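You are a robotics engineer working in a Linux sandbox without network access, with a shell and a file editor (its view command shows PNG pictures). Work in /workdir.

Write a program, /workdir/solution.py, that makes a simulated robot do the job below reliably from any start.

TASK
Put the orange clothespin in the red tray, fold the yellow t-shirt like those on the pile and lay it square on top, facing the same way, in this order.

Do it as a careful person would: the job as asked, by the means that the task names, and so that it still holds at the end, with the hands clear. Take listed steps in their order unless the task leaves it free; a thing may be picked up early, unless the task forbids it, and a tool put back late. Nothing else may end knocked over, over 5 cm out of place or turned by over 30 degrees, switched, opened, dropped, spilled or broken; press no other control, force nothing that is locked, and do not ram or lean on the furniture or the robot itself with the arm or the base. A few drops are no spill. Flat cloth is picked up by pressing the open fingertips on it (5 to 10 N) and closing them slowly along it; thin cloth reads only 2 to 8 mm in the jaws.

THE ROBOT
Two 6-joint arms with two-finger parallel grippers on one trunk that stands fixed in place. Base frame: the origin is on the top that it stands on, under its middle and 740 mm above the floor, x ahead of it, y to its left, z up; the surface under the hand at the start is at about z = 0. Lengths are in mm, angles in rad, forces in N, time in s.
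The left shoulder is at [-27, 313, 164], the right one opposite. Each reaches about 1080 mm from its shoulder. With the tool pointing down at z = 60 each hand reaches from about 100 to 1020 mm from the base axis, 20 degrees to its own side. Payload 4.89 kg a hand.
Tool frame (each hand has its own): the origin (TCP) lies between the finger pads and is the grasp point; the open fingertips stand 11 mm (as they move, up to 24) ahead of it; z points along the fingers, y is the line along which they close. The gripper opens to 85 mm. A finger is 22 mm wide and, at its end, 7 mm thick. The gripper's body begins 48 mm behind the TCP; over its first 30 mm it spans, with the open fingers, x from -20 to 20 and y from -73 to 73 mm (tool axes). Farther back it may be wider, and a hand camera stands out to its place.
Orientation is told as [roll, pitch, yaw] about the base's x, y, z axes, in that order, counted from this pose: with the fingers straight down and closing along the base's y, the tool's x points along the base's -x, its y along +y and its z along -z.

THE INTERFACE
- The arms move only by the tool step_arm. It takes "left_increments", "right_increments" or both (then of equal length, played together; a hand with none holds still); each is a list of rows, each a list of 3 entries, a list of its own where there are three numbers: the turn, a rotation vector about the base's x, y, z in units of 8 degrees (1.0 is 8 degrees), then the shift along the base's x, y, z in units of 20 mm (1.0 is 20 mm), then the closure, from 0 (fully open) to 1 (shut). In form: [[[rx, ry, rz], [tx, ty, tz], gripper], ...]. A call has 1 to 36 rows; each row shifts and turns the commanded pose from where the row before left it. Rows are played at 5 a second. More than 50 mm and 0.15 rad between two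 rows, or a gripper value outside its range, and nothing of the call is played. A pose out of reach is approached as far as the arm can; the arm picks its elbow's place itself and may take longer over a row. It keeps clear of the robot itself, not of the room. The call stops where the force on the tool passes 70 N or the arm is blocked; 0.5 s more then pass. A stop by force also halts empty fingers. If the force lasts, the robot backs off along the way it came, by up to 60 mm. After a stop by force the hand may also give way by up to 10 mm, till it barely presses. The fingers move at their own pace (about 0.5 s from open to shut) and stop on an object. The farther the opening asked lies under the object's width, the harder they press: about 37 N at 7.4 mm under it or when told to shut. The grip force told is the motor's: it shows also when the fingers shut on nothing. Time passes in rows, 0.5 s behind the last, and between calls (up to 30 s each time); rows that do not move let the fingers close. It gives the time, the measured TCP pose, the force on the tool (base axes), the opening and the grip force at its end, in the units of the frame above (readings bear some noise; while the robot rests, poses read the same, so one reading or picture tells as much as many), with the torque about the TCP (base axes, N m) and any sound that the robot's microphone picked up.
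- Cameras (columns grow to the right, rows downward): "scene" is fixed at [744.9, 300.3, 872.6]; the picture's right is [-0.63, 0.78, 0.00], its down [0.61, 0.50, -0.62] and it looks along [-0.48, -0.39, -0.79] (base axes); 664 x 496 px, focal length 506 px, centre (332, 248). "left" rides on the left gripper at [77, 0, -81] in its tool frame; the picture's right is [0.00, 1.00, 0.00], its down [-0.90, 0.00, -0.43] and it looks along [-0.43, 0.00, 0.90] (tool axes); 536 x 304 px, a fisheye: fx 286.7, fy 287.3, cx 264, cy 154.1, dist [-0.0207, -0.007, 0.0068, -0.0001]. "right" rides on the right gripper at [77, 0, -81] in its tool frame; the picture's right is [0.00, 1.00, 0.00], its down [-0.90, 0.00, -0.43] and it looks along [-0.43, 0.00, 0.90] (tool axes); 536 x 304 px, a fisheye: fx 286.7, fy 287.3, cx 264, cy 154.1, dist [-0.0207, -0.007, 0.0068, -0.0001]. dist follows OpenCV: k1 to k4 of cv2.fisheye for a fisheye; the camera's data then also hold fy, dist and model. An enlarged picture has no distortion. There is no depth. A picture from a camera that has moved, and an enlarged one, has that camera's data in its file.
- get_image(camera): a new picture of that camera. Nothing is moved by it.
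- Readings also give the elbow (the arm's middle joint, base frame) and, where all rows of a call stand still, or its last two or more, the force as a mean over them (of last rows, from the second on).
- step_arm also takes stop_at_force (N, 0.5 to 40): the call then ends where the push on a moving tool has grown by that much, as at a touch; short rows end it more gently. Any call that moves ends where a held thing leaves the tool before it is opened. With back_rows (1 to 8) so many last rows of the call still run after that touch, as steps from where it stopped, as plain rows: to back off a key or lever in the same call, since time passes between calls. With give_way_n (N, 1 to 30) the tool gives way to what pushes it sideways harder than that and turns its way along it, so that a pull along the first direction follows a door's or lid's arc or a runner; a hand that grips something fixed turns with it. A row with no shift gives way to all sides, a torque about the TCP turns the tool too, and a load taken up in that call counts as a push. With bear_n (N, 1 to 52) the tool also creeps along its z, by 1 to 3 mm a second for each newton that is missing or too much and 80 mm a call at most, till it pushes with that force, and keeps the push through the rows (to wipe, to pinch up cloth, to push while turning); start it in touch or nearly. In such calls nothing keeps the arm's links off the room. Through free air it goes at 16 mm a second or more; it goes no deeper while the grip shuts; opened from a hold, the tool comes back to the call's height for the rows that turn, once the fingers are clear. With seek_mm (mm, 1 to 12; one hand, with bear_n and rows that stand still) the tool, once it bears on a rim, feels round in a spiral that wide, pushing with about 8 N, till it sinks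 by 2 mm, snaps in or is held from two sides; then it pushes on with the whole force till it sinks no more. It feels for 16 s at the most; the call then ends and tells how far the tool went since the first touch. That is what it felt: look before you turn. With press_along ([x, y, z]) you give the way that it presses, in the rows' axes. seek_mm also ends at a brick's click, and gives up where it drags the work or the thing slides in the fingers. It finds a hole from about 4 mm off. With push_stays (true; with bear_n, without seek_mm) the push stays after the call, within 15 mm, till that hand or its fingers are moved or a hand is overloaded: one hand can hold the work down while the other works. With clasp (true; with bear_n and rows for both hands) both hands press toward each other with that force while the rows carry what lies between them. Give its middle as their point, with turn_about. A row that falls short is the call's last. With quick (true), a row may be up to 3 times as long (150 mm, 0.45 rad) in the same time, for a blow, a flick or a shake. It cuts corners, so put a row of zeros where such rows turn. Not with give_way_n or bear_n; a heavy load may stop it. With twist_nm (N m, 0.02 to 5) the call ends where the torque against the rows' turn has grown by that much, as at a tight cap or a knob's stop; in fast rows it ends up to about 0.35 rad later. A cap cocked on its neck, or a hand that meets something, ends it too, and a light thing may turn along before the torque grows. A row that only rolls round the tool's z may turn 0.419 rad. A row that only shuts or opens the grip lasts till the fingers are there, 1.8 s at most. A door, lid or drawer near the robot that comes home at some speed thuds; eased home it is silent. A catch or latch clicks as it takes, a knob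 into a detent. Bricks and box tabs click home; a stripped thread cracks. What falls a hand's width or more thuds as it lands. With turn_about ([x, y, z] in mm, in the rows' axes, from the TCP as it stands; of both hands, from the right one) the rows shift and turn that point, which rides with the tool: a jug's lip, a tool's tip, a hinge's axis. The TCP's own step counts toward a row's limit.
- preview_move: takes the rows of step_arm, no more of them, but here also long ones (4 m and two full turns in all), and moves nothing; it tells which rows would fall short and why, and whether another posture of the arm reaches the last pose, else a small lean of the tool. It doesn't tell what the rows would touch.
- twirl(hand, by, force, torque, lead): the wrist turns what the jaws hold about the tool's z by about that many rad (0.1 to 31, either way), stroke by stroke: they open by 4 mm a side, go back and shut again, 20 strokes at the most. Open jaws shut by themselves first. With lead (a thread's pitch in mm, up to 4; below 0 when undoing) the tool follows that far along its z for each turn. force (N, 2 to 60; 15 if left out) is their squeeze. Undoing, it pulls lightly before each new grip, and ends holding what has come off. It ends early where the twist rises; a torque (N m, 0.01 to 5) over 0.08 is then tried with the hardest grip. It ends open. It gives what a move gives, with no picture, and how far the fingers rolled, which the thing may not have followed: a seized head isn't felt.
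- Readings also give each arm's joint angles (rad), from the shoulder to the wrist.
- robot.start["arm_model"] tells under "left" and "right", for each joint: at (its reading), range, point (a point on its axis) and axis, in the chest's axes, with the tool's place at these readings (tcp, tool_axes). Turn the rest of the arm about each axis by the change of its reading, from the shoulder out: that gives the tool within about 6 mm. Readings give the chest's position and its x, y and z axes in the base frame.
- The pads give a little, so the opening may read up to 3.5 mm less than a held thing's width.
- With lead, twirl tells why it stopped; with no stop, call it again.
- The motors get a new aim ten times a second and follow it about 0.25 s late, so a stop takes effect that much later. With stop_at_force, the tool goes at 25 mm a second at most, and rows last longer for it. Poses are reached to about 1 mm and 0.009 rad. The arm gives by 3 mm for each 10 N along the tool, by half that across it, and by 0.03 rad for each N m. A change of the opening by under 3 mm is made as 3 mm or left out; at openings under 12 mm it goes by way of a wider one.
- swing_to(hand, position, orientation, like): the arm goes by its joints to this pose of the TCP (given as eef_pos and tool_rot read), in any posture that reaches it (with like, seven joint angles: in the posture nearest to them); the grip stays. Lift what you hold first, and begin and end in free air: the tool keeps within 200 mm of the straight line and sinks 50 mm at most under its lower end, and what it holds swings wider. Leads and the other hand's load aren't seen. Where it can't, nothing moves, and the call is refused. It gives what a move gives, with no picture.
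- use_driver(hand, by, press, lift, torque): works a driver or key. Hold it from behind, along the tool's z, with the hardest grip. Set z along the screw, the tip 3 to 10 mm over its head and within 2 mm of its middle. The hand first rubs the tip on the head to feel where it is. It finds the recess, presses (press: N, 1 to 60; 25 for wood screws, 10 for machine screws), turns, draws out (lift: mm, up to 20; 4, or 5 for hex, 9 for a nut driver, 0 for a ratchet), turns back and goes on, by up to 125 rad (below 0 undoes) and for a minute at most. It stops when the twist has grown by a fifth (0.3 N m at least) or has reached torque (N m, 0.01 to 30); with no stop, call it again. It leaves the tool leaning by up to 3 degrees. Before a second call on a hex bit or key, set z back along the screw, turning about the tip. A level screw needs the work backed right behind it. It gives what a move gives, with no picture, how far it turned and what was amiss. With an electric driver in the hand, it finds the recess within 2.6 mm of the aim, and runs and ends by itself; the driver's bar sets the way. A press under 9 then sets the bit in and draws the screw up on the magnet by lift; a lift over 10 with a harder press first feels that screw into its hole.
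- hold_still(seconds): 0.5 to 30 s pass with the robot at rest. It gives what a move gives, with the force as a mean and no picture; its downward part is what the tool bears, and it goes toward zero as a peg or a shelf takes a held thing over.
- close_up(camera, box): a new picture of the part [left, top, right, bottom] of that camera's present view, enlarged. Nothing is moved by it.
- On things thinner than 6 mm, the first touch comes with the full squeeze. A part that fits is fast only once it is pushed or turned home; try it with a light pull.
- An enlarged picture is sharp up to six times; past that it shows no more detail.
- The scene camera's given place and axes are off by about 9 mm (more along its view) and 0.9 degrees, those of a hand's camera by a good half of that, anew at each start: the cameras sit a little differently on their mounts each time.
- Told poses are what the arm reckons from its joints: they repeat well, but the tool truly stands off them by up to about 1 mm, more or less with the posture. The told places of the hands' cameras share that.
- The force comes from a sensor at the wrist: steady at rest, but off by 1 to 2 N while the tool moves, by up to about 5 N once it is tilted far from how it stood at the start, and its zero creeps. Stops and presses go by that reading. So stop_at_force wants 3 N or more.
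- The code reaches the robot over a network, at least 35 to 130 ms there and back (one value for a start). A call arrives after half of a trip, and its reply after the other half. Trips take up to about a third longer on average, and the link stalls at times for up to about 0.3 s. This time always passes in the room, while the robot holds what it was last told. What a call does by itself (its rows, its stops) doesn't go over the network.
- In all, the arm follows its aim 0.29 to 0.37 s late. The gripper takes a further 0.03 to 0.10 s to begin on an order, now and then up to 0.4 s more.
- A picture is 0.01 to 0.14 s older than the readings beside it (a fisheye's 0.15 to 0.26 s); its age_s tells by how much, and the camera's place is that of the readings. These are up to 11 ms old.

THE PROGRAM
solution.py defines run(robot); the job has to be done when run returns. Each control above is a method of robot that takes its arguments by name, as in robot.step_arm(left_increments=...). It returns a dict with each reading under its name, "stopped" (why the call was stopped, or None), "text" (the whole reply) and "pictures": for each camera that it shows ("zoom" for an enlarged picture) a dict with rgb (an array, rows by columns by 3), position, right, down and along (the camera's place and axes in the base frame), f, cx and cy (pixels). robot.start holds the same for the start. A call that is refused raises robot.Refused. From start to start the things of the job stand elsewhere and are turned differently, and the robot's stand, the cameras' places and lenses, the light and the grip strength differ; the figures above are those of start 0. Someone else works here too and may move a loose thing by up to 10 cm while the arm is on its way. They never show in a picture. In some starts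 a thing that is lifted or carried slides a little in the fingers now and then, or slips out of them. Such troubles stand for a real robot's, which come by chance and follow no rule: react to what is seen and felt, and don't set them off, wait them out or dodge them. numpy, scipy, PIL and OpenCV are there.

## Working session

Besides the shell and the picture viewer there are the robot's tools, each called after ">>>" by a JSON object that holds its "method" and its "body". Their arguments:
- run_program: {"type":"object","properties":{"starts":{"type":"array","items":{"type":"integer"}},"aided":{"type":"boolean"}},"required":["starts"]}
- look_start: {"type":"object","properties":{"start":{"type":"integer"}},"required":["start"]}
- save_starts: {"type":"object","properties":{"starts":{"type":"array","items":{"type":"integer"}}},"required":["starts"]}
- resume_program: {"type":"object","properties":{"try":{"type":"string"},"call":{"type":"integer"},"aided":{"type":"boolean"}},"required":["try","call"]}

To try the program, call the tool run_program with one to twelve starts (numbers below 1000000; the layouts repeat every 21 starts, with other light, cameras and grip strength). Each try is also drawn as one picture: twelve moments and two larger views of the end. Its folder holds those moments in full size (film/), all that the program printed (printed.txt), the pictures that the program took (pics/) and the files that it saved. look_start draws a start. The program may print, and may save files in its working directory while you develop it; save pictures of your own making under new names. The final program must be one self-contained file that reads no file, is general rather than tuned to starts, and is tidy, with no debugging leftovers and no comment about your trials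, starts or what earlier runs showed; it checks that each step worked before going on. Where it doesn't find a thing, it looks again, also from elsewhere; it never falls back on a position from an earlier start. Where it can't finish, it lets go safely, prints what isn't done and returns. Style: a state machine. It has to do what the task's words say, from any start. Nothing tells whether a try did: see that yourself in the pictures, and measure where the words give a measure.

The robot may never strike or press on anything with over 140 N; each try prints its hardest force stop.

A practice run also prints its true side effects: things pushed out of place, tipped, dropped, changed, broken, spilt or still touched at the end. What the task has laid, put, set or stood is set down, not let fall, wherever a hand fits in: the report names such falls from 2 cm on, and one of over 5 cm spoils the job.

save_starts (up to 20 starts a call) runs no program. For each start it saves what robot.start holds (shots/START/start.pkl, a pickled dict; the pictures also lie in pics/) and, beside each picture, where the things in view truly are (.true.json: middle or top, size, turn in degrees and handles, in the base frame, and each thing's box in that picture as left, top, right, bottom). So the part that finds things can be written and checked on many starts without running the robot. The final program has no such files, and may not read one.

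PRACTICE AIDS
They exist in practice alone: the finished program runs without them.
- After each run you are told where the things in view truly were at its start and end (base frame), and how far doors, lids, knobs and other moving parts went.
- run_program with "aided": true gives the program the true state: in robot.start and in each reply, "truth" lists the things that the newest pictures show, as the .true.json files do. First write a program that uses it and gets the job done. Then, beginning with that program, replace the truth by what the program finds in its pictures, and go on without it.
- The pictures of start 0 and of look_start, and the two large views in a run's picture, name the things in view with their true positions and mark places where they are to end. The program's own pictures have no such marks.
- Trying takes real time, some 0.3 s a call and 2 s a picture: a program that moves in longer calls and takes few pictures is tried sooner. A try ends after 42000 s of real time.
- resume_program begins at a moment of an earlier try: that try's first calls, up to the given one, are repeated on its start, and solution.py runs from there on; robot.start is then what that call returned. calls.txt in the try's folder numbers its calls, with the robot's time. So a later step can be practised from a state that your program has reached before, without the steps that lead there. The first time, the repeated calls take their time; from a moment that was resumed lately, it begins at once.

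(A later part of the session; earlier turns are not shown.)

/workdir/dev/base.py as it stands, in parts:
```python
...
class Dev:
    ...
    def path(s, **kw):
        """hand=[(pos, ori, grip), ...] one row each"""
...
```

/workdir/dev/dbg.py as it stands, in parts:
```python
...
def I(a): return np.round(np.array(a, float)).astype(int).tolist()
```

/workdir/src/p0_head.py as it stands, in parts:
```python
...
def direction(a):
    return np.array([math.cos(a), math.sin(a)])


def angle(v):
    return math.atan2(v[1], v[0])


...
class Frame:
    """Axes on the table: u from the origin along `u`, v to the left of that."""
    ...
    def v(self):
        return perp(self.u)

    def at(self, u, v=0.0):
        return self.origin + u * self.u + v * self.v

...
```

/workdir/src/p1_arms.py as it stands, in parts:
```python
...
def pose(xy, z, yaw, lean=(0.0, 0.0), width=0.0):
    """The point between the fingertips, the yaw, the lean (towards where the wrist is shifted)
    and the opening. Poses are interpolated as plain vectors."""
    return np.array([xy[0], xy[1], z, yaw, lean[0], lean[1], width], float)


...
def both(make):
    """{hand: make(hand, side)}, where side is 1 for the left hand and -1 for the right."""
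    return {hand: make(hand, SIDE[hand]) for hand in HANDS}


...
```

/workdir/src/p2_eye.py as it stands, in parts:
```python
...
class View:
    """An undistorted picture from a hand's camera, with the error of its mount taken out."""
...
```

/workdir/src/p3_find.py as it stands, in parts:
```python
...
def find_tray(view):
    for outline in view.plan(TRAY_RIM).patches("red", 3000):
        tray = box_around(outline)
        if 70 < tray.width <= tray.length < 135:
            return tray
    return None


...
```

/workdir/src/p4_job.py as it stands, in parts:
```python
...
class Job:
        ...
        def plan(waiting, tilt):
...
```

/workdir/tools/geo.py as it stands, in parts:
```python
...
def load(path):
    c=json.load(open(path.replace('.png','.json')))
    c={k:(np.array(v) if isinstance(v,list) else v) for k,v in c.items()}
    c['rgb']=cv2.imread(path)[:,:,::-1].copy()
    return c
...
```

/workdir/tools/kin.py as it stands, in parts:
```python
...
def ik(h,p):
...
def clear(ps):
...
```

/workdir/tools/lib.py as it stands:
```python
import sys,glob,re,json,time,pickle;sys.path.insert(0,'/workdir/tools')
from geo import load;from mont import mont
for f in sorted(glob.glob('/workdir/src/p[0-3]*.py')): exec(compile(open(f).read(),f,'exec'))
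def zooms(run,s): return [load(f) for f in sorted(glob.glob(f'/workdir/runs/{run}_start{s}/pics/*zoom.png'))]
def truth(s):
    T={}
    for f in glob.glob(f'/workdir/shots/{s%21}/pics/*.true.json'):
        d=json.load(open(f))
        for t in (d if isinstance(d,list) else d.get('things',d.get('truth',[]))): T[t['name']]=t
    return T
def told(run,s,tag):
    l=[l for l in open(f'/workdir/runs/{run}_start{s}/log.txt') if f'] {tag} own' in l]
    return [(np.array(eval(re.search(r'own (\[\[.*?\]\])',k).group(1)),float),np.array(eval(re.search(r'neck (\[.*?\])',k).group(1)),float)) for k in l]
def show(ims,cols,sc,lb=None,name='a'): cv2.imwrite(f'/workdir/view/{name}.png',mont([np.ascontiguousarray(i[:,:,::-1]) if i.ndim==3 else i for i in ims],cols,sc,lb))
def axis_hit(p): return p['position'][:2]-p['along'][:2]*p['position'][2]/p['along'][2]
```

```bash
cd /workdir && cat > tools/elbow.py <<'E'
import sys;sys.path.insert(0,'/workdir/tools')
import kin,numpy as np,math,itertools
G={};exec(compile(''.join(open(f'/workdir/src/{f}').read() for f in('p0_head.py','p1_arms.py','p2_eye.py','p3_find.py','p4_job.py')),'s','exec'),G)
globals().update({k:G[k] for k in('Frame','Box','direction','perp','pose','both','angle','view_pose')})
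def lay(pc,deg,ll,rl,top=42,L=226,base=27):
    pile=Frame(np.array(pc,float),direction(math.radians(deg)));rear=base-L/2
    way=((rear + 280, 238), (rear + 224, 223), (rear + 209, 203), (rear + 29, 53), (rear, 34), (rear - 30, 62),(rear-26,84))
    return [both(lambda h,s:pose(pile.at(u,s*71),top+z,angle(pile.u)-s*math.pi/2,np.array((ll,rl)[s<0])@[pile.u,pile.v])) for u,z in way]
def show(st):
    for a,b in zip(st,st[1:]):
        for t in (.5,1):
            ps={h:a[h]+(b[h]-a[h])*t for h in a};o,K=kin.clear(ps)
            if 'IK' in o: print('IK',o);continue
            k=K['left'];E=k['caps']['elbow']
            print(kin.I(ps['left'][:3]),'hd',o['lhd'],'q2 %.2f el %.2f'%(k['q2'],k['el']),'E',kin.I(E[0]),kin.I(E[1]),{n:v for n,v in o.items() if isinstance(v,tuple) and v[0]<25})
if __name__=='__main__':
    print('start4');show(lay((2,205),0.6,(-.3,0),(.62,0),37))
    print('start1');show(lay((98,197),1.8,(-.45,-.12),(.25,0),45))
    print('start20');show(lay((95,212),2.4,(-.45,-.12),(.25,0),43))
    print('start19');show(lay((84,217),-4.4,(-.55,-.3),(.25,0),41))
    for p in [G['PILE_APPROACH']]+G['PILE_VIEWS']+G['OUTLOOKS']['left']+[G['REST']['left']]:
        k=kin.ik('left',p);print(kin.I(p[:3]),k and (round(math.degrees(k['hd'])),round(k['q2'],2),kin.I(k['caps']['elbow'][0])))
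E
python3 tools/elbow.py
```

```text
start4
[167, 278, 268] hd -12 q2 -1.18 el 2.31 E [-324, 502, 326] [-354, 360, 326] {}
[139, 277, 260] hd -21 q2 -1.21 el 2.33 E [-312, 560, 315] [-363, 424, 315] {}
[132, 277, 250] hd -24 q2 -1.22 el 2.35 E [-305, 581, 310] [-364, 449, 310] {}
[124, 277, 240] hd -27 q2 -1.23 el 2.38 E [-295, 605, 307] [-362, 476, 307] {}
[34, 276, 165] hd -77 q2 -1.07 el 2.53 E [-23, 783, 370] [-164, 750, 370] {}
[-56, 275, 90] hd -110 q2 -0.66 el 2.61 E [148, 666, 499] [12, 715, 499] {}
[-70, 275, 80] hd -113 q2 -0.59 el 2.61 E [153, 636, 518] [20, 694, 518] {'rpole': (19, 'cam')}
[-85, 275, 71] hd -117 q2 -0.51 el 2.60 E [154, 606, 534] [24, 671, 534] {'rpole': (12, 'cam')}
[-100, 275, 85] hd -120 q2 -0.49 el 2.55 E [159, 593, 539] [34, 665, 539] {'rpole': (9, 'cam')}
[-115, 275, 99] hd -123 q2 -0.46 el 2.49 E [163, 580, 544] [41, 658, 544] {'rpole': (9, 'cam')}
[-113, 275, 110] hd -122 q2 -0.49 el 2.48 E [167, 588, 539] [44, 666, 539] {'rpole': (9, 'cam')}
[-111, 275, 121] hd -122 q2 -0.51 el 2.46 E [170, 596, 535] [47, 673, 535] {'rpole': (8, 'cam')}
start1
[262, 273, 276] hd -23 q2 -0.90 el 2.35 E [-247, 547, 429] [-302, 413, 429] {}
[234, 272, 268] hd -28 q2 -0.95 el 2.37 E [-246, 579, 413] [-313, 451, 413] {}
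[226, 272, 258] hd -29 q2 -0.96 el 2.39 E [-244, 590, 407] [-315, 463, 407] {}
[219, 272, 248] hd -31 q2 -0.97 el 2.42 E [-242, 600, 403] [-316, 476, 403] {}
[129, 269, 173] hd -59 q2 -0.99 el 2.56 E [-122, 725, 397] [-246, 651, 397] {}
[39, 266, 98] hd -90 q2 -0.71 el 2.64 E [62, 697, 486] [-83, 699, 486] {'lself': (17, 'cam', 'link')}
[24, 266, 88] hd -95 q2 -0.65 el 2.64 E [81, 675, 503] [-63, 687, 503] {'lself': (20, 'cam', 'link')}
[10, 265, 79] hd -99 q2 -0.58 el 2.63 E [95, 651, 519] [-48, 673, 519] {}
[-5, 265, 93] hd -103 q2 -0.56 el 2.58 E [109, 641, 523] [-32, 673, 523] {}
[-20, 264, 107] hd -106 q2 -0.54 el 2.52 E [121, 630, 528] [-18, 671, 528] {'rpole': (24, 'w2')}
[-18, 264, 118] hd -106 q2 -0.56 el 2.50 E [121, 639, 523] [-18, 678, 523] {}
[-16, 264, 129] hd -105 q2 -0.58 el 2.48 E [122, 646, 518] [-18, 684, 518] {}
start20
[258, 290, 274] hd -17 q2 -0.97 el 2.36 E [-275, 522, 405] [-317, 383, 405] {}
[230, 289, 266] hd -22 q2 -1.02 el 2.38 E [-276, 555, 386] [-330, 421, 386] {}
[222, 288, 256] hd -24 q2 -1.04 el 2.41 E [-276, 566, 379] [-334, 433, 379] {}
[215, 288, 246] hd -25 q2 -1.06 el 2.43 E [-274, 578, 373] [-336, 447, 373] {}
[125, 284, 171] hd -57 q2 -1.07 el 2.57 E [-142, 733, 368] [-264, 655, 368] {}
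[35, 281, 96] hd -92 q2 -0.76 el 2.65 E [68, 712, 473] [-77, 716, 473] {'lself': (5, 'cam', 'link')}
[21, 280, 86] hd -96 q2 -0.69 el 2.65 E [89, 688, 492] [-56, 704, 492] {'lself': (8, 'cam', 'link')}
[6, 279, 77] hd -100 q2 -0.62 el 2.65 E [104, 662, 511] [-39, 688, 511] {'lself': (15, 'cam', 'link')}
[-9, 279, 91] hd -104 q2 -0.59 el 2.59 E [118, 650, 517] [-22, 685, 517] {}
[-24, 278, 105] hd -108 q2 -0.57 el 2.54 E [130, 637, 523] [-8, 681, 523] {}
[-22, 278, 116] hd -107 q2 -0.59 el 2.51 E [130, 645, 518] [-8, 688, 518] {}
[-20, 278, 127] hd -107 q2 -0.61 el 2.49 E [131, 653, 513] [-8, 695, 513] {}
start19
[255, 275, 272] hd -37 q2 -0.84 el 2.39 E [-193, 613, 446] [-281, 498, 446] {}
[227, 277, 264] hd -43 q2 -0.88 el 2.41 E [-180, 644, 434] [-279, 539, 434] {}
[220, 278, 254] hd -45 q2 -0.89 el 2.43 E [-175, 653, 431] [-277, 550, 431] {}
[212, 278, 244] hd -47 q2 -0.90 el 2.45 E [-169, 662, 428] [-274, 563, 428] {}
[122, 285, 169] hd -73 q2 -0.86 el 2.55 E [-33, 728, 442] [-172, 686, 442] {}
[33, 292, 94] hd -100 q2 -0.55 el 2.60 E [99, 640, 525] [-44, 665, 525] {'lself': (17, 'cam', 'link')}
[18, 293, 84] hd -104 q2 -0.49 el 2.59 E [107, 615, 538] [-34, 650, 538] {'lself': (21, 'cam', 'link')}
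[4, 294, 75] hd -107 q2 -0.43 el 2.59 E [112, 590, 550] [-26, 632, 550] {}
[-11, 296, 89] hd -110 q2 -0.42 el 2.53 E [121, 583, 552] [-15, 634, 552] {'rpole': (24, 'w2')}
[-26, 297, 103] hd -114 q2 -0.41 el 2.48 E [128, 574, 554] [-5, 633, 554] {'rpole': (15, 'w2')}
[-24, 297, 114] hd -113 q2 -0.43 el 2.46 E [130, 584, 550] [-3, 641, 550] {'rpole': (18, 'w2')}
[-22, 296, 125] hd -113 q2 -0.46 el 2.44 E [133, 592, 546] [-1, 649, 546] {'rpole': (20, 'w2')}
[210, 178, 354] (-53, -0.45, [-52, 567, 547])
[30, 200, 354] (-91, -0.66, [66, 680, 500])
[-30, 170, 354] (-104, -0.48, [107, 612, 540])
[120, 170, 354] (-69, -0.68, [-35, 670, 494])
[310, 220, 404] (-10, -0.2, [-22, 435, 581])
[480, 150, 404] (-14, 0.26, [165, 394, 575])
[480, 380, 404] (10, 0.1, [100, 427, 587])
[360, 20, 404] (-31, 0.19, [130, 378, 581])
[480, 380, 300] (13, -0.22, [-29, 399, 579])
```

```bash
cd /workdir && grep -H "edge" runs/015_start*/log.txt | cut -c1-120; cat > tools/elbow2.py <<'E'
exec(open('/workdir/tools/elbow.py').read().split("if __name__")[0])
P={1:((98,197),1.8),10:((103,202),1.2),12:((93,193),1.8),15:((53,228),1.8),18:((103,205),-1),19:((87,212),-5.9),2:((84,217),-4.4),20:((95,212),2.4),4:((2,205),.6),6:((-5,190),11),7:((52,197),6.5)}
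def score(st):
    lo=999;lo2=999;w=(999,)
    for a,b in zip(st,st[1:]):
        for t in (.2,.4,.6,.8,1):
            ps={h:a[h]+(b[h]-a[h])*t for h in a};o,K=kin.clear(ps)
            if 'IK' in o: return 'IK'
            E=K['left']['caps']['elbow'][0];lo2=min(lo2,E[2])
            if E[1]>600: lo=min(lo,E[2])
            w=min([w]+[(v[0],n) for n,v in o.items() if isinstance(v,tuple)])
    return round(lo),round(lo2),w
for s,(pc,d) in P.items():
    print(s,pc,d)
    for ll in((-.3,-.3),(-.45,-.3),(-.55,-.3),(-.45,-.4),(-.55,-.4)):
        print('   ',ll,[score(lay(pc,d,ll,rl,42,226,38)) for rl in((.25,0),(.45,0),(.62,0),(.68,.28))])
E
python3 tools/elbow2.py
```

```text
runs/015_start0/log.txt:[35] edge 787.2124374962692 pile 41.0 [103, 204] 1.2 [216, 178]
runs/015_start13/log.txt:[39] edge 787.4994907616949 pile 41.0 [96, 200] 2.3 [218, 179]
runs/015_start14/log.txt:[39] edge 789.8293341788564 pile 43.0 [100, 224] -1.1 [217, 178]
runs/015_start4/log.txt:[39] edge 687.6562544231497 pile 41.0 [3, 205] 1.5 [219, 181]
runs/015_start6/log.txt:[39] edge 637.815967789644 pile 39.0 [-5, 191] 10.0 [218, 180]
runs/015_start9/log.txt:[36] edge 787.6504125901926 pile 43.0 [100, 180] -0.0 [218, 177]
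1 (98, 197) 1.8
    (-0.3, -0.3) [(463, 463, (27, 'lself')), (463, 463, (27, 'lself')), (463, 463, (27, 'lself')), (463, 463, (27, 'lself'))]
    (-0.45, -0.3) [(460, 460, (33, 'rpole')), (460, 460, (34, 'lself')), (460, 460, (34, 'lself')), (460, 460, (34, 'lself'))]
    (-0.55, -0.3) [(459, 459, (33, 'rpole')), (459, 459, (38, 'lself')), (459, 459, (38, 'lself')), (459, 459, (38, 'lself'))]
    (-0.45, -0.4) [(489, 489, (21, 'arms')), (489, 489, (46, 'arms')), (489, 489, (46, 'lself')), (489, 489, (46, 'lself'))]
    (-0.55, -0.4) [(488, 488, (15, 'arms')), (488, 488, (37, 'lself')), (488, 488, (37, 'lself')), (488, 488, (37, 'lself'))]
10 (103, 202) 1.2
    (-0.3, -0.3) [(456, 456, (20, 'lself')), (456, 456, (20, 'lself')), (456, 456, (20, 'lself')), (456, 456, (20, 'lself'))]
    (-0.45, -0.3) [(454, 454, (28, 'lself')), (454, 454, (28, 'lself')), (454, 454, (28, 'lself')), (454, 454, (28, 'lself'))]
    (-0.55, -0.3) [(452, 452, (31, 'lself')), (452, 452, (31, 'lself')), (452, 452, (31, 'lself')), (452, 452, (31, 'lself'))]
    (-0.45, -0.4) [(484, 484, (25, 'arms')), (484, 484, (40, 'lself')), (484, 484, (40, 'lself')), (484, 484, (40, 'lself'))]
    (-0.55, -0.4) [(483, 483, (19, 'arms')), (483, 483, (37, 'lself')), (483, 483, (37, 'lself')), (483, 483, (37, 'lself'))]
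12 (93, 193) 1.8
    (-0.3, -0.3) [(467, 467, (28, 'rpole')), (467, 467, (32, 'lself')), (467, 467, (32, 'lself')), (467, 467, (32, 'lself'))]
    (-0.45, -0.3) [(465, 465, (28, 'rpole')), (465, 465, (39, 'lself')), (465, 465, (39, 'lself')), (465, 465, (39, 'lself'))]
    (-0.55, -0.3) [(464, 464, (28, 'rpole')), (464, 464, (44, 'lself')), (464, 464, (44, 'lself')), (464, 464, (44, 'lself'))]
    (-0.45, -0.4) [(493, 493, (19, 'arms')), (493, 493, (44, 'arms')), (493, 493, (46, 'lself')), (493, 493, (46, 'lself'))]
    (-0.55, -0.4) [(491, 491, (13, 'arms')), (491, 491, (37, 'lself')), (491, 491, (37, 'lself')), (491, 491, (37, 'lself'))]
15 (53, 228) 1.8
    (-0.3, -0.3) [(414, 414, (10, 'rpole')), (414, 414, (11, 'lself')), (414, 414, (11, 'lself')), (414, 414, (11, 'lself'))]
    (-0.45, -0.3) [(413, 413, (10, 'rpole')), (413, 413, (23, 'lself')), (413, 413, (23, 'lself')), (413, 413, (23, 'lself'))]
    (-0.55, -0.3) [(410, 410, (6, 'arms')), (410, 410, (28, 'lself')), (410, 410, (28, 'lself')), (410, 410, (28, 'lself'))]
    (-0.45, -0.4) [(448, 448, (-9, 'arms')), (448, 448, (21, 'arms')), (448, 448, (33, 'lself')), (448, 448, (33, 'lself'))]
    (-0.55, -0.4) [(446, 446, (-12, 'arms')), (446, 446, (26, 'arms')), (446, 446, (37, 'lself')), (446, 446, (37, 'lself'))]
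18 (103, 205) -1
    (-0.3, -0.3) [(451, 451, (14, 'lself')), (451, 451, (14, 'lself')), (451, 451, (14, 'lself')), (451, 451, (14, 'lself'))]
    (-0.45, -0.3) [(447, 447, (21, 'lself')), (447, 447, (21, 'lself')), (447, 447, (21, 'lself')), (447, 447, (21, 'lself'))]
    (-0.55, -0.3) [(446, 446, (25, 'lself')), (446, 446, (25, 'lself')), (446, 446, (25, 'lself')), (446, 446, (25, 'lself'))]
    (-0.45, -0.4) [(480, 480, (30, 'arms')), (480, 480, (34, 'lself')), (480, 480, (34, 'lself')), (480, 480, (34, 'lself'))]
    (-0.55, -0.4) [(478, 478, (23, 'arms')), (478, 478, (36, 'lself')), (478, 478, (36, 'lself')), (478, 478, (36, 'lself'))]
19 (87, 212) -5.9
    (-0.3, -0.3) [(434, 434, (4, 'lself')), (434, 434, (4, 'lself')), (434, 434, (4, 'lself')), (434, 434, (4, 'lself'))]
    (-0.45, -0.3) [(431, 431, (11, 'lself')), (431, 431, (11, 'lself')), (431, 431, (11, 'lself')), (431, 431, (11, 'lself'))]
    (-0.55, -0.3) [(431, 431, (15, 'lself')), (431, 431, (15, 'lself')), (431, 431, (15, 'lself')), (431, 431, (15, 'lself'))]
    (-0.45, -0.4) [(468, 468, (22, 'rpole')), (468, 468, (24, 'lself')), (468, 468, (24, 'lself')), (468, 468, (24, 'lself'))]
    (-0.55, -0.4) [(465, 465, (22, 'arms')), (465, 465, (27, 'lself')), (465, 465, (27, 'lself')), (465, 465, (27, 'lself'))]
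2 (84, 217) -4.4
    (-0.3, -0.3) [(428, 428, (2, 'lself')), (428, 428, (2, 'lself')), (428, 428, (2, 'lself')), (428, 428, (2, 'lself'))]
    (-0.45, -0.3) [(425, 425, (10, 'lself')), (425, 425, (10, 'lself')), (425, 425, (10, 'lself')), (425, 425, (10, 'lself'))]
    (-0.55, -0.3) [(424, 424, (14, 'lself')), (424, 424, (14, 'lself')), (424, 424, (14, 'lself')), (424, 424, (14, 'lself'))]
    (-0.45, -0.4) [(462, 462, (23, 'lself')), (462, 462, (23, 'lself')), (462, 462, (23, 'lself')), (462, 462, (23, 'lself'))]
    (-0.55, -0.4) [(459, 459, (16, 'arms')), (459, 459, (26, 'lself')), (459, 459, (26, 'lself')), (459, 459, (26, 'lself'))]
20 (95, 212) 2.4
    (-0.3, -0.3) [(441, 441, (14, 'lself')), (441, 441, (14, 'lself')), (441, 441, (14, 'lself')), (441, 441, (14, 'lself'))]
    (-0.45, -0.3) [(439, 439, (22, 'lself')), (439, 439, (22, 'lself')), (439, 439, (22, 'lself')), (439, 439, (22, 'lself'))]
    (-0.55, -0.3) [(437, 437, (27, 'lself')), (437, 437, (27, 'lself')), (437, 437, (27, 'lself')), (437, 437, (27, 'lself'))]
    (-0.45, -0.4) [(472, 472, (17, 'arms')), (472, 472, (34, 'lself')), (472, 472, (34, 'lself')), (472, 472, (34, 'lself'))]
    (-0.55, -0.4) [(471, 471, (10, 'arms')), (471, 471, (37, 'lself')), (471, 471, (37, 'lself')), (471, 471, (37, 'lself'))]
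4 (2, 205) 0.6
    (-0.3, -0.3) [(451, 451, (-38, 'rpole')), (451, 451, (-4, 'rpole')), (451, 451, (9, 'rpole')), (451, 451, (30, 'arms'))]
    (-0.45, -0.3) [(449, 449, (-38, 'rpole')), (449, 449, (-4, 'rpole')), (449, 449, (9, 'rpole')), (449, 449, (40, 'rpole'))]
    (-0.55, -0.3) [(446, 446, (-38, 'rpole')), (446, 446, (-4, 'rpole')), (446, 446, (9, 'rpole')), (446, 446, (40, 'rpole'))]
    (-0.45, -0.4) [(477, 477, (-38, 'rpole')), (477, 477, (-4, 'rpole')), (477, 477, (9, 'rpole')), (477, 477, (37, 'arms'))]
    (-0.55, -0.4) [(474, 474, (-38, 'rpole')), (474, 474, (-4, 'rpole')), (474, 474, (9, 'rpole')), (474, 474, (40, 'lself'))]
6 (-5, 190) 11
    (-0.3, -0.3) [(453, 453, (-40, 'rpole')), (453, 453, (-13, 'rpole')), (453, 453, (-3, 'rpole')), (453, 453, (9, 'arms'))]
    (-0.45, -0.3) [(451, 451, (-40, 'rpole')), (451, 451, (-13, 'rpole')), (451, 451, (-3, 'rpole')), (451, 451, (25, 'arms'))]
    (-0.55, -0.3) [(454, 454, (-40, 'rpole')), (454, 454, (-13, 'rpole')), (454, 454, (-3, 'rpole')), (454, 454, (27, 'rpole'))]
    (-0.45, -0.4) [(479, 479, (-43, 'arms')), (479, 479, (-13, 'rpole')), (479, 479, (-3, 'rpole')), (479, 479, (14, 'arms'))]
    (-0.55, -0.4) [(481, 481, (-40, 'rpole')), (481, 481, (-13, 'rpole')), (481, 481, (-3, 'rpole')), (481, 481, (27, 'rpole'))]
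7 (52, 197) 6.5
    (-0.3, -0.3) [(457, 457, (1, 'rpole')), (457, 457, (23, 'rpole')), (457, 457, (36, 'rpole')), (457, 457, (34, 'arms'))]
    (-0.45, -0.3) [(455, 455, (1, 'rpole')), (455, 455, (23, 'rpole')), (455, 455, (36, 'rpole')), (455, 455, (42, 'arms'))]
    (-0.55, -0.3) [(454, 454, (1, 'rpole')), (454, 454, (23, 'rpole')), (454, 454, (36, 'rpole')), (454, 454, (45, 'lself'))]
    (-0.45, -0.4) [(483, 483, (-13, 'arms')), (483, 483, (17, 'arms')), (483, 483, (36, 'rpole')), (483, 483, (30, 'arms'))]
    (-0.55, -0.4) [(481, 481, (-14, 'arms')), (481, 481, (23, 'rpole')), (481, 481, (36, 'rpole')), (481, 481, (38, 'lself'))]
```

```bash
cd /workdir && head -12 runs/016_start18/log.txt; cat runs/015_start13/log.txt; sed -n 1,48p runs/016_start18/calls.txt | tr '\n' ';'; ls runs/016_start18/pics | tr '\n' ' '; python3 - <<'E'
import json,glob
for s in (13,34,18,39,17,10,3):
    T={}
    for f in glob.glob(f'/workdir/shots/{s}/pics/*.true.json'):
        for t in json.load(open(f))['things']: T[t['name']]=t
    print(s,{k:{a:b for a,b in T[k].items() if a not in('box','name')} for k in ('red tray','orange clothespin') if k in T})
E
```

```text
[53] mount left [-1.3508, 4.0297, 1.9154, 0.0006, 0.003, -0.0017] 412 [-0.02  0.06]
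[55] mount right [1.0735, 4.1191, 9.5361, -0.0072, -0.0054, -0.0075] 831 [-0.02  0.03]
[67] edge 787.8997733540173 pile 43.0 [103, 205] -1.0 [218, 178]
[81] pin [326, 322] 44 [73, 16] lean [0.71 0.   0.  ] 19.666666666666668
[90] gripped 14.8 [326, 322, 12] [-1] [0, 0, 0]
[99] over tray [373, 203, 63] ([367, 200], [67, 15]) ([369, 203], [97, 84]) [373, 203] 14.8
[106] set down [374, 203, 19] [0, 0, 2]
[133] cuffs [[410, -364], [398, -562]] tilt 0.02 [397, -584, 108]
[144] drift left [410, -364] [1. 2.] 0.92
[577] hold [('left', 5.5, [-1, 1, 6])]
[669] drift right [398, -562] [1. 1.] 0.97
[795] hold [('right', 3.2, [-2, 2, 7])]
[27] mount left [-4.1602, -4.0689, -3.8846, -0.0024, -0.0014, 0.002] 339 [-0.02 -0.01]
[30] mount right [2.3176, -5.2656, -8.3166, 0.0015, -0.0044, 0.0046] 1067 [-0.02 -0.01]
[39] edge 787.4994907616949 pile 41.0 [96, 200] 2.3 [218, 179]
[50] pin [257, 259] 82 [74, 16] lean [1.43 0.   0.  ] 27.0
[59] gripped 14.8 [257, 259, 12] [1, -1] [0, 0, 1]
[65] over tray [369, 239, 63] None ([367, 236], [94, 89]) [369, 239] 14.8
[74] set down [370, 239, 12] [-1, 0, 0]
1 2.5 s step_arm;2 2.6 s close_up;3 2.6 s close_up;4 4.2 s step_arm;5 4.2 s close_up;6 5.9 s step_arm;7 6.0 s close_up;8 7.9 s step_arm;9 8.0 s close_up;10 8.0 s close_up;11 10.5 s step_arm;12 10.6 s close_up;13 10.6 s close_up;14 13.2 s step_arm;15 13.2 s close_up;16 13.3 s close_up;17 15.6 s step_arm;18 15.6 s close_up;19 15.7 s close_up;20 21.1 s step_arm;21 23.0 s step_arm;22 23.0 s close_up;23 26.6 s step_arm;24 29.5 s step_arm;25 29.6 s close_up;26 30.0 s preview_move;27 32.2 s step_arm;28 32.2 s close_up;29 33.4 s step_arm;30 37.3 s step_arm;31 39.2 s step_arm;32 40.5 s step_arm;33 40.5 s preview_move;34 42.7 s step_arm;35 42.7 s close_up;36 43.9 s step_arm;37 46.3 s step_arm;38 48.6 s step_arm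;39 50.5 s step_arm;40 50.5 s close_up;41 53.1 s step_arm;42 54.6 s step_arm;43 54.6 s close_up;44 54.8 s preview_move;45 58.5 s step_arm;46 60.1 s step_arm;47 60.1 s close_up;48 72.8 s step_arm;000_left.json 000_left.png 000_right.json 000_right.png 000_scene.json 000_scene.png 002_zoom.json 002_zoom.png 003_zoom.json 003_zoom.png 005_zoom.json 005_zoom.png 008_zoom.json 008_zoom.png 010_zoom.json 010_zoom.png 011_zoom.json 011_zoom.png 013_zoom.json 013_zoom.png 014_zoom.json 014_zoom.png 017_zoom.json 017_zoom.png 018_zoom.json 018_zoom.png 020_zoom.json 020_zoom.png 021_zoom.json 021_zoom.png 025_zoom.json 025_zoom.png 029_zoom.json 029_zoom.png 033_zoom.json 033_zoom.png 042_zoom.json 042_zoom.png 048_zoom.json 048_zoom.png 052_zoom.json 052_zoom.png 057_zoom.json 057_zoom.png 062_zoom.json 062_zoom.png 073_zoom.json 073_zoom.png 075_zoom.json 075_zoom.png 076_zoom.json 076_zoom.png 087_zoom.json 087_zoom.png 091_zoom.json 091_zoom.png 093_zoom.json 093_zoom.png 094_zoom.json 094_zoom.png 102_zoom.json 102_zoom.png 104_zoom.json 104_zoom.png 105_zoom.json 105_zoom.png 112_zoom.json 112_zoom.png 116_zoom.json 116_zoom.png 118_zoom.json 118_zoom.png 119_zoom.json 119_zoom.png 126_zoom.json 126_zoom.png 129_zoom.json 129_zoom.png 130_zoom.json 130_zoom.png 153_zoom.json 153_zoom.png 13 {'red tray': {'centre': [369.0, 240.0, 22.0], 'size': [100.0, 90.0, 30.0], 'yaw': 62.0, 'tilt': 7, 'foot_top_z': [0.0, 45.0]}, 'orange clothespin': {'centre': [257.0, 260.0, 19.0], 'size': [16.0, 72.0, 16.0], 'yaw': 172.0, 'tilt': 0, 'foot_top_z': [11.0, 27.0]}}
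34 {'red tray': {'centre': [369.0, 240.0, 22.0], 'size': [100.0, 90.0, 30.0], 'yaw': 62.0, 'tilt': 7, 'foot_top_z': [0.0, 45.0]}, 'orange clothespin': {'centre': [257.0, 260.0, 19.0], 'size': [16.0, 72.0, 16.0], 'yaw': 172.0, 'tilt': 0, 'foot_top_z': [11.0, 27.0]}}
18 {'orange clothespin': {'centre': [326.0, 321.0, 15.0], 'size': [16.0, 72.0, 16.0], 'yaw': -46.0, 'tilt': 13, 'foot_top_z': [0.0, 30.0]}}
39 {'red tray': {'centre': [361.0, 193.0, 24.0], 'size': [100.0, 90.0, 30.0], 'yaw': 63.0, 'tilt': 8, 'foot_top_z': [0.0, 47.0]}, 'orange clothespin': {'centre': [326.0, 321.0, 15.0], 'size': [16.0, 72.0, 16.0], 'yaw': -46.0, 'tilt': 13, 'foot_top_z': [0.0, 30.0]}}
17 {'orange clothespin': {'centre': [301.0, 363.0, 8.0], 'size': [16.0, 72.0, 16.0], 'yaw': -174.0, 'tilt': 0, 'foot_top_z': [0.0, 16.0]}}
10 {'red tray': {'centre': [333.0, 203.0, 26.0], 'size': [100.0, 90.0, 30.0], 'yaw': 14.0, 'tilt': 0, 'foot_top_z': [11.0, 41.0]}, 'orange clothespin': {'centre': [345.0, 330.0, 15.0], 'size': [16.0, 72.0, 16.0], 'yaw': 147.0, 'tilt': 14, 'foot_top_z': [-1.0, 32.0]}}
3 {'orange clothespin': {'centre': [280.0, 365.0, 8.0], 'size': [16.0, 72.0, 16.0], 'yaw': 152.0, 'tilt': 0, 'foot_top_z': [0.0, 16.0]}}
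```

View /workdir/runs/016_start18/film.png

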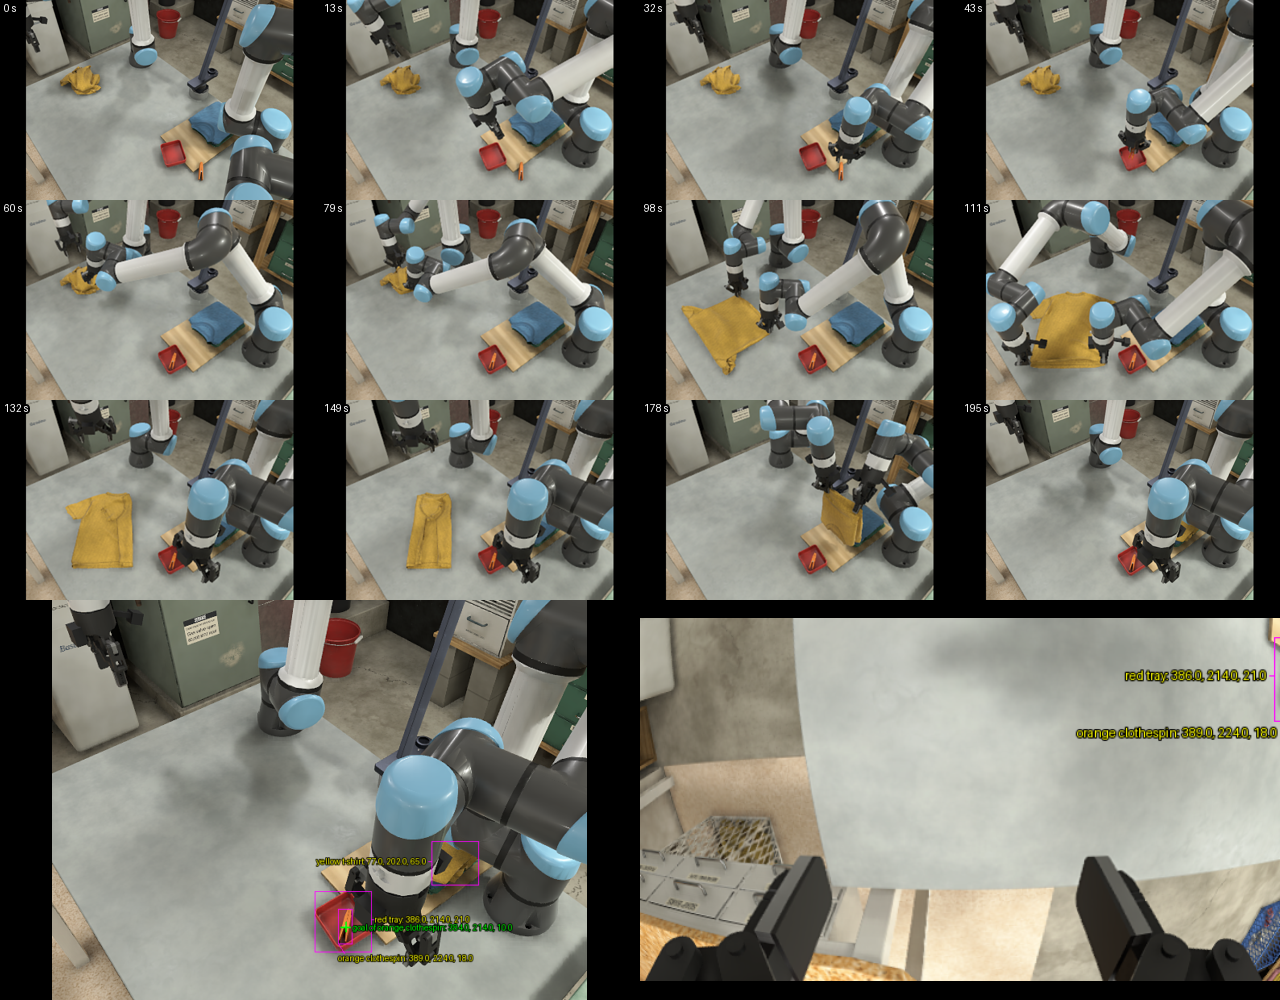

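```bash
cd /workdir && rm -f view/a.png && python3 - <<'E'
exec(open('tools/lib.py').read())
ims=[];lb=[]
for run,s,m in(('016',18,[-1.3508, 4.0297, 1.9154, 0.0006, 0.003, -0.0017]),('015',13,[-4.1602, -4.0689, -3.8846, -0.0024, -0.0014, 0.002])):
    fs=sorted(glob.glob(f'runs/{run}_start{s}/pics/*zoom.png'))
    for f in fs[:17]:
        p=load(f);v=View(p,np.array(m),np.array([-.02,.03]))
        t=find_tray(v)
        if t is None: continue
        print(s,f[-12:],t.origin.round(),round(math.degrees(angle(t.u))%180),round(t.length),round(t.width),p['position'].round())
        ims.append(v.plan(35,np.array([370.,215]),110,1.0).rgb[::-1,::-1]);lb.append(f'{s} {f[-12:-9]}')
show(ims,6,1,lb)
E
```

```text
18 002_zoom.png [363. 197.] 65 99 90 [280. 220. 521.]
18 005_zoom.png [365. 199.] 67 99 90 [280. 221. 520.]
18 010_zoom.png [371. 202.] 70 99 88 [361. 200. 450.]
18 013_zoom.png [372. 197.] 70 105 88 [342.  41. 342.]
18 017_zoom.png [371. 204.] 72 99 87 [331. 208. 321.]
18 020_zoom.png [372. 207.] 72 105 88 [365. 360. 341.]
18 029_zoom.png [373. 203.] 71 99 88 [361. 199. 421.]
18 042_zoom.png [369. 203.] 72 97 84 [304. 168. 168.]
18 048_zoom.png [377. 207.] 73 99 88 [370. 204. 420.]
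13 002_zoom.png [367. 240.] 63 99 90 [280. 219. 521.]
13 005_zoom.png [367. 239.] 62 99 90 [280. 219. 521.]
13 010_zoom.png [369. 239.] 62 99 89 [370. 243. 451.]
13 013_zoom.png [368. 234.] 62 104 89 [349.  84. 340.]
13 017_zoom.png [368. 240.] 63 98 87 [338. 251. 321.]
13 020_zoom.png [368. 245.] 63 104 89 [374. 403. 341.]
13 029_zoom.png [369. 239.] 62 99 88 [369. 242. 421.]
13 042_zoom.png [367. 236.] 63 94 89 [386. 163. 168.]
13 048_zoom.png [369. 245.] 75 98 88 [367. 235. 421.]
```

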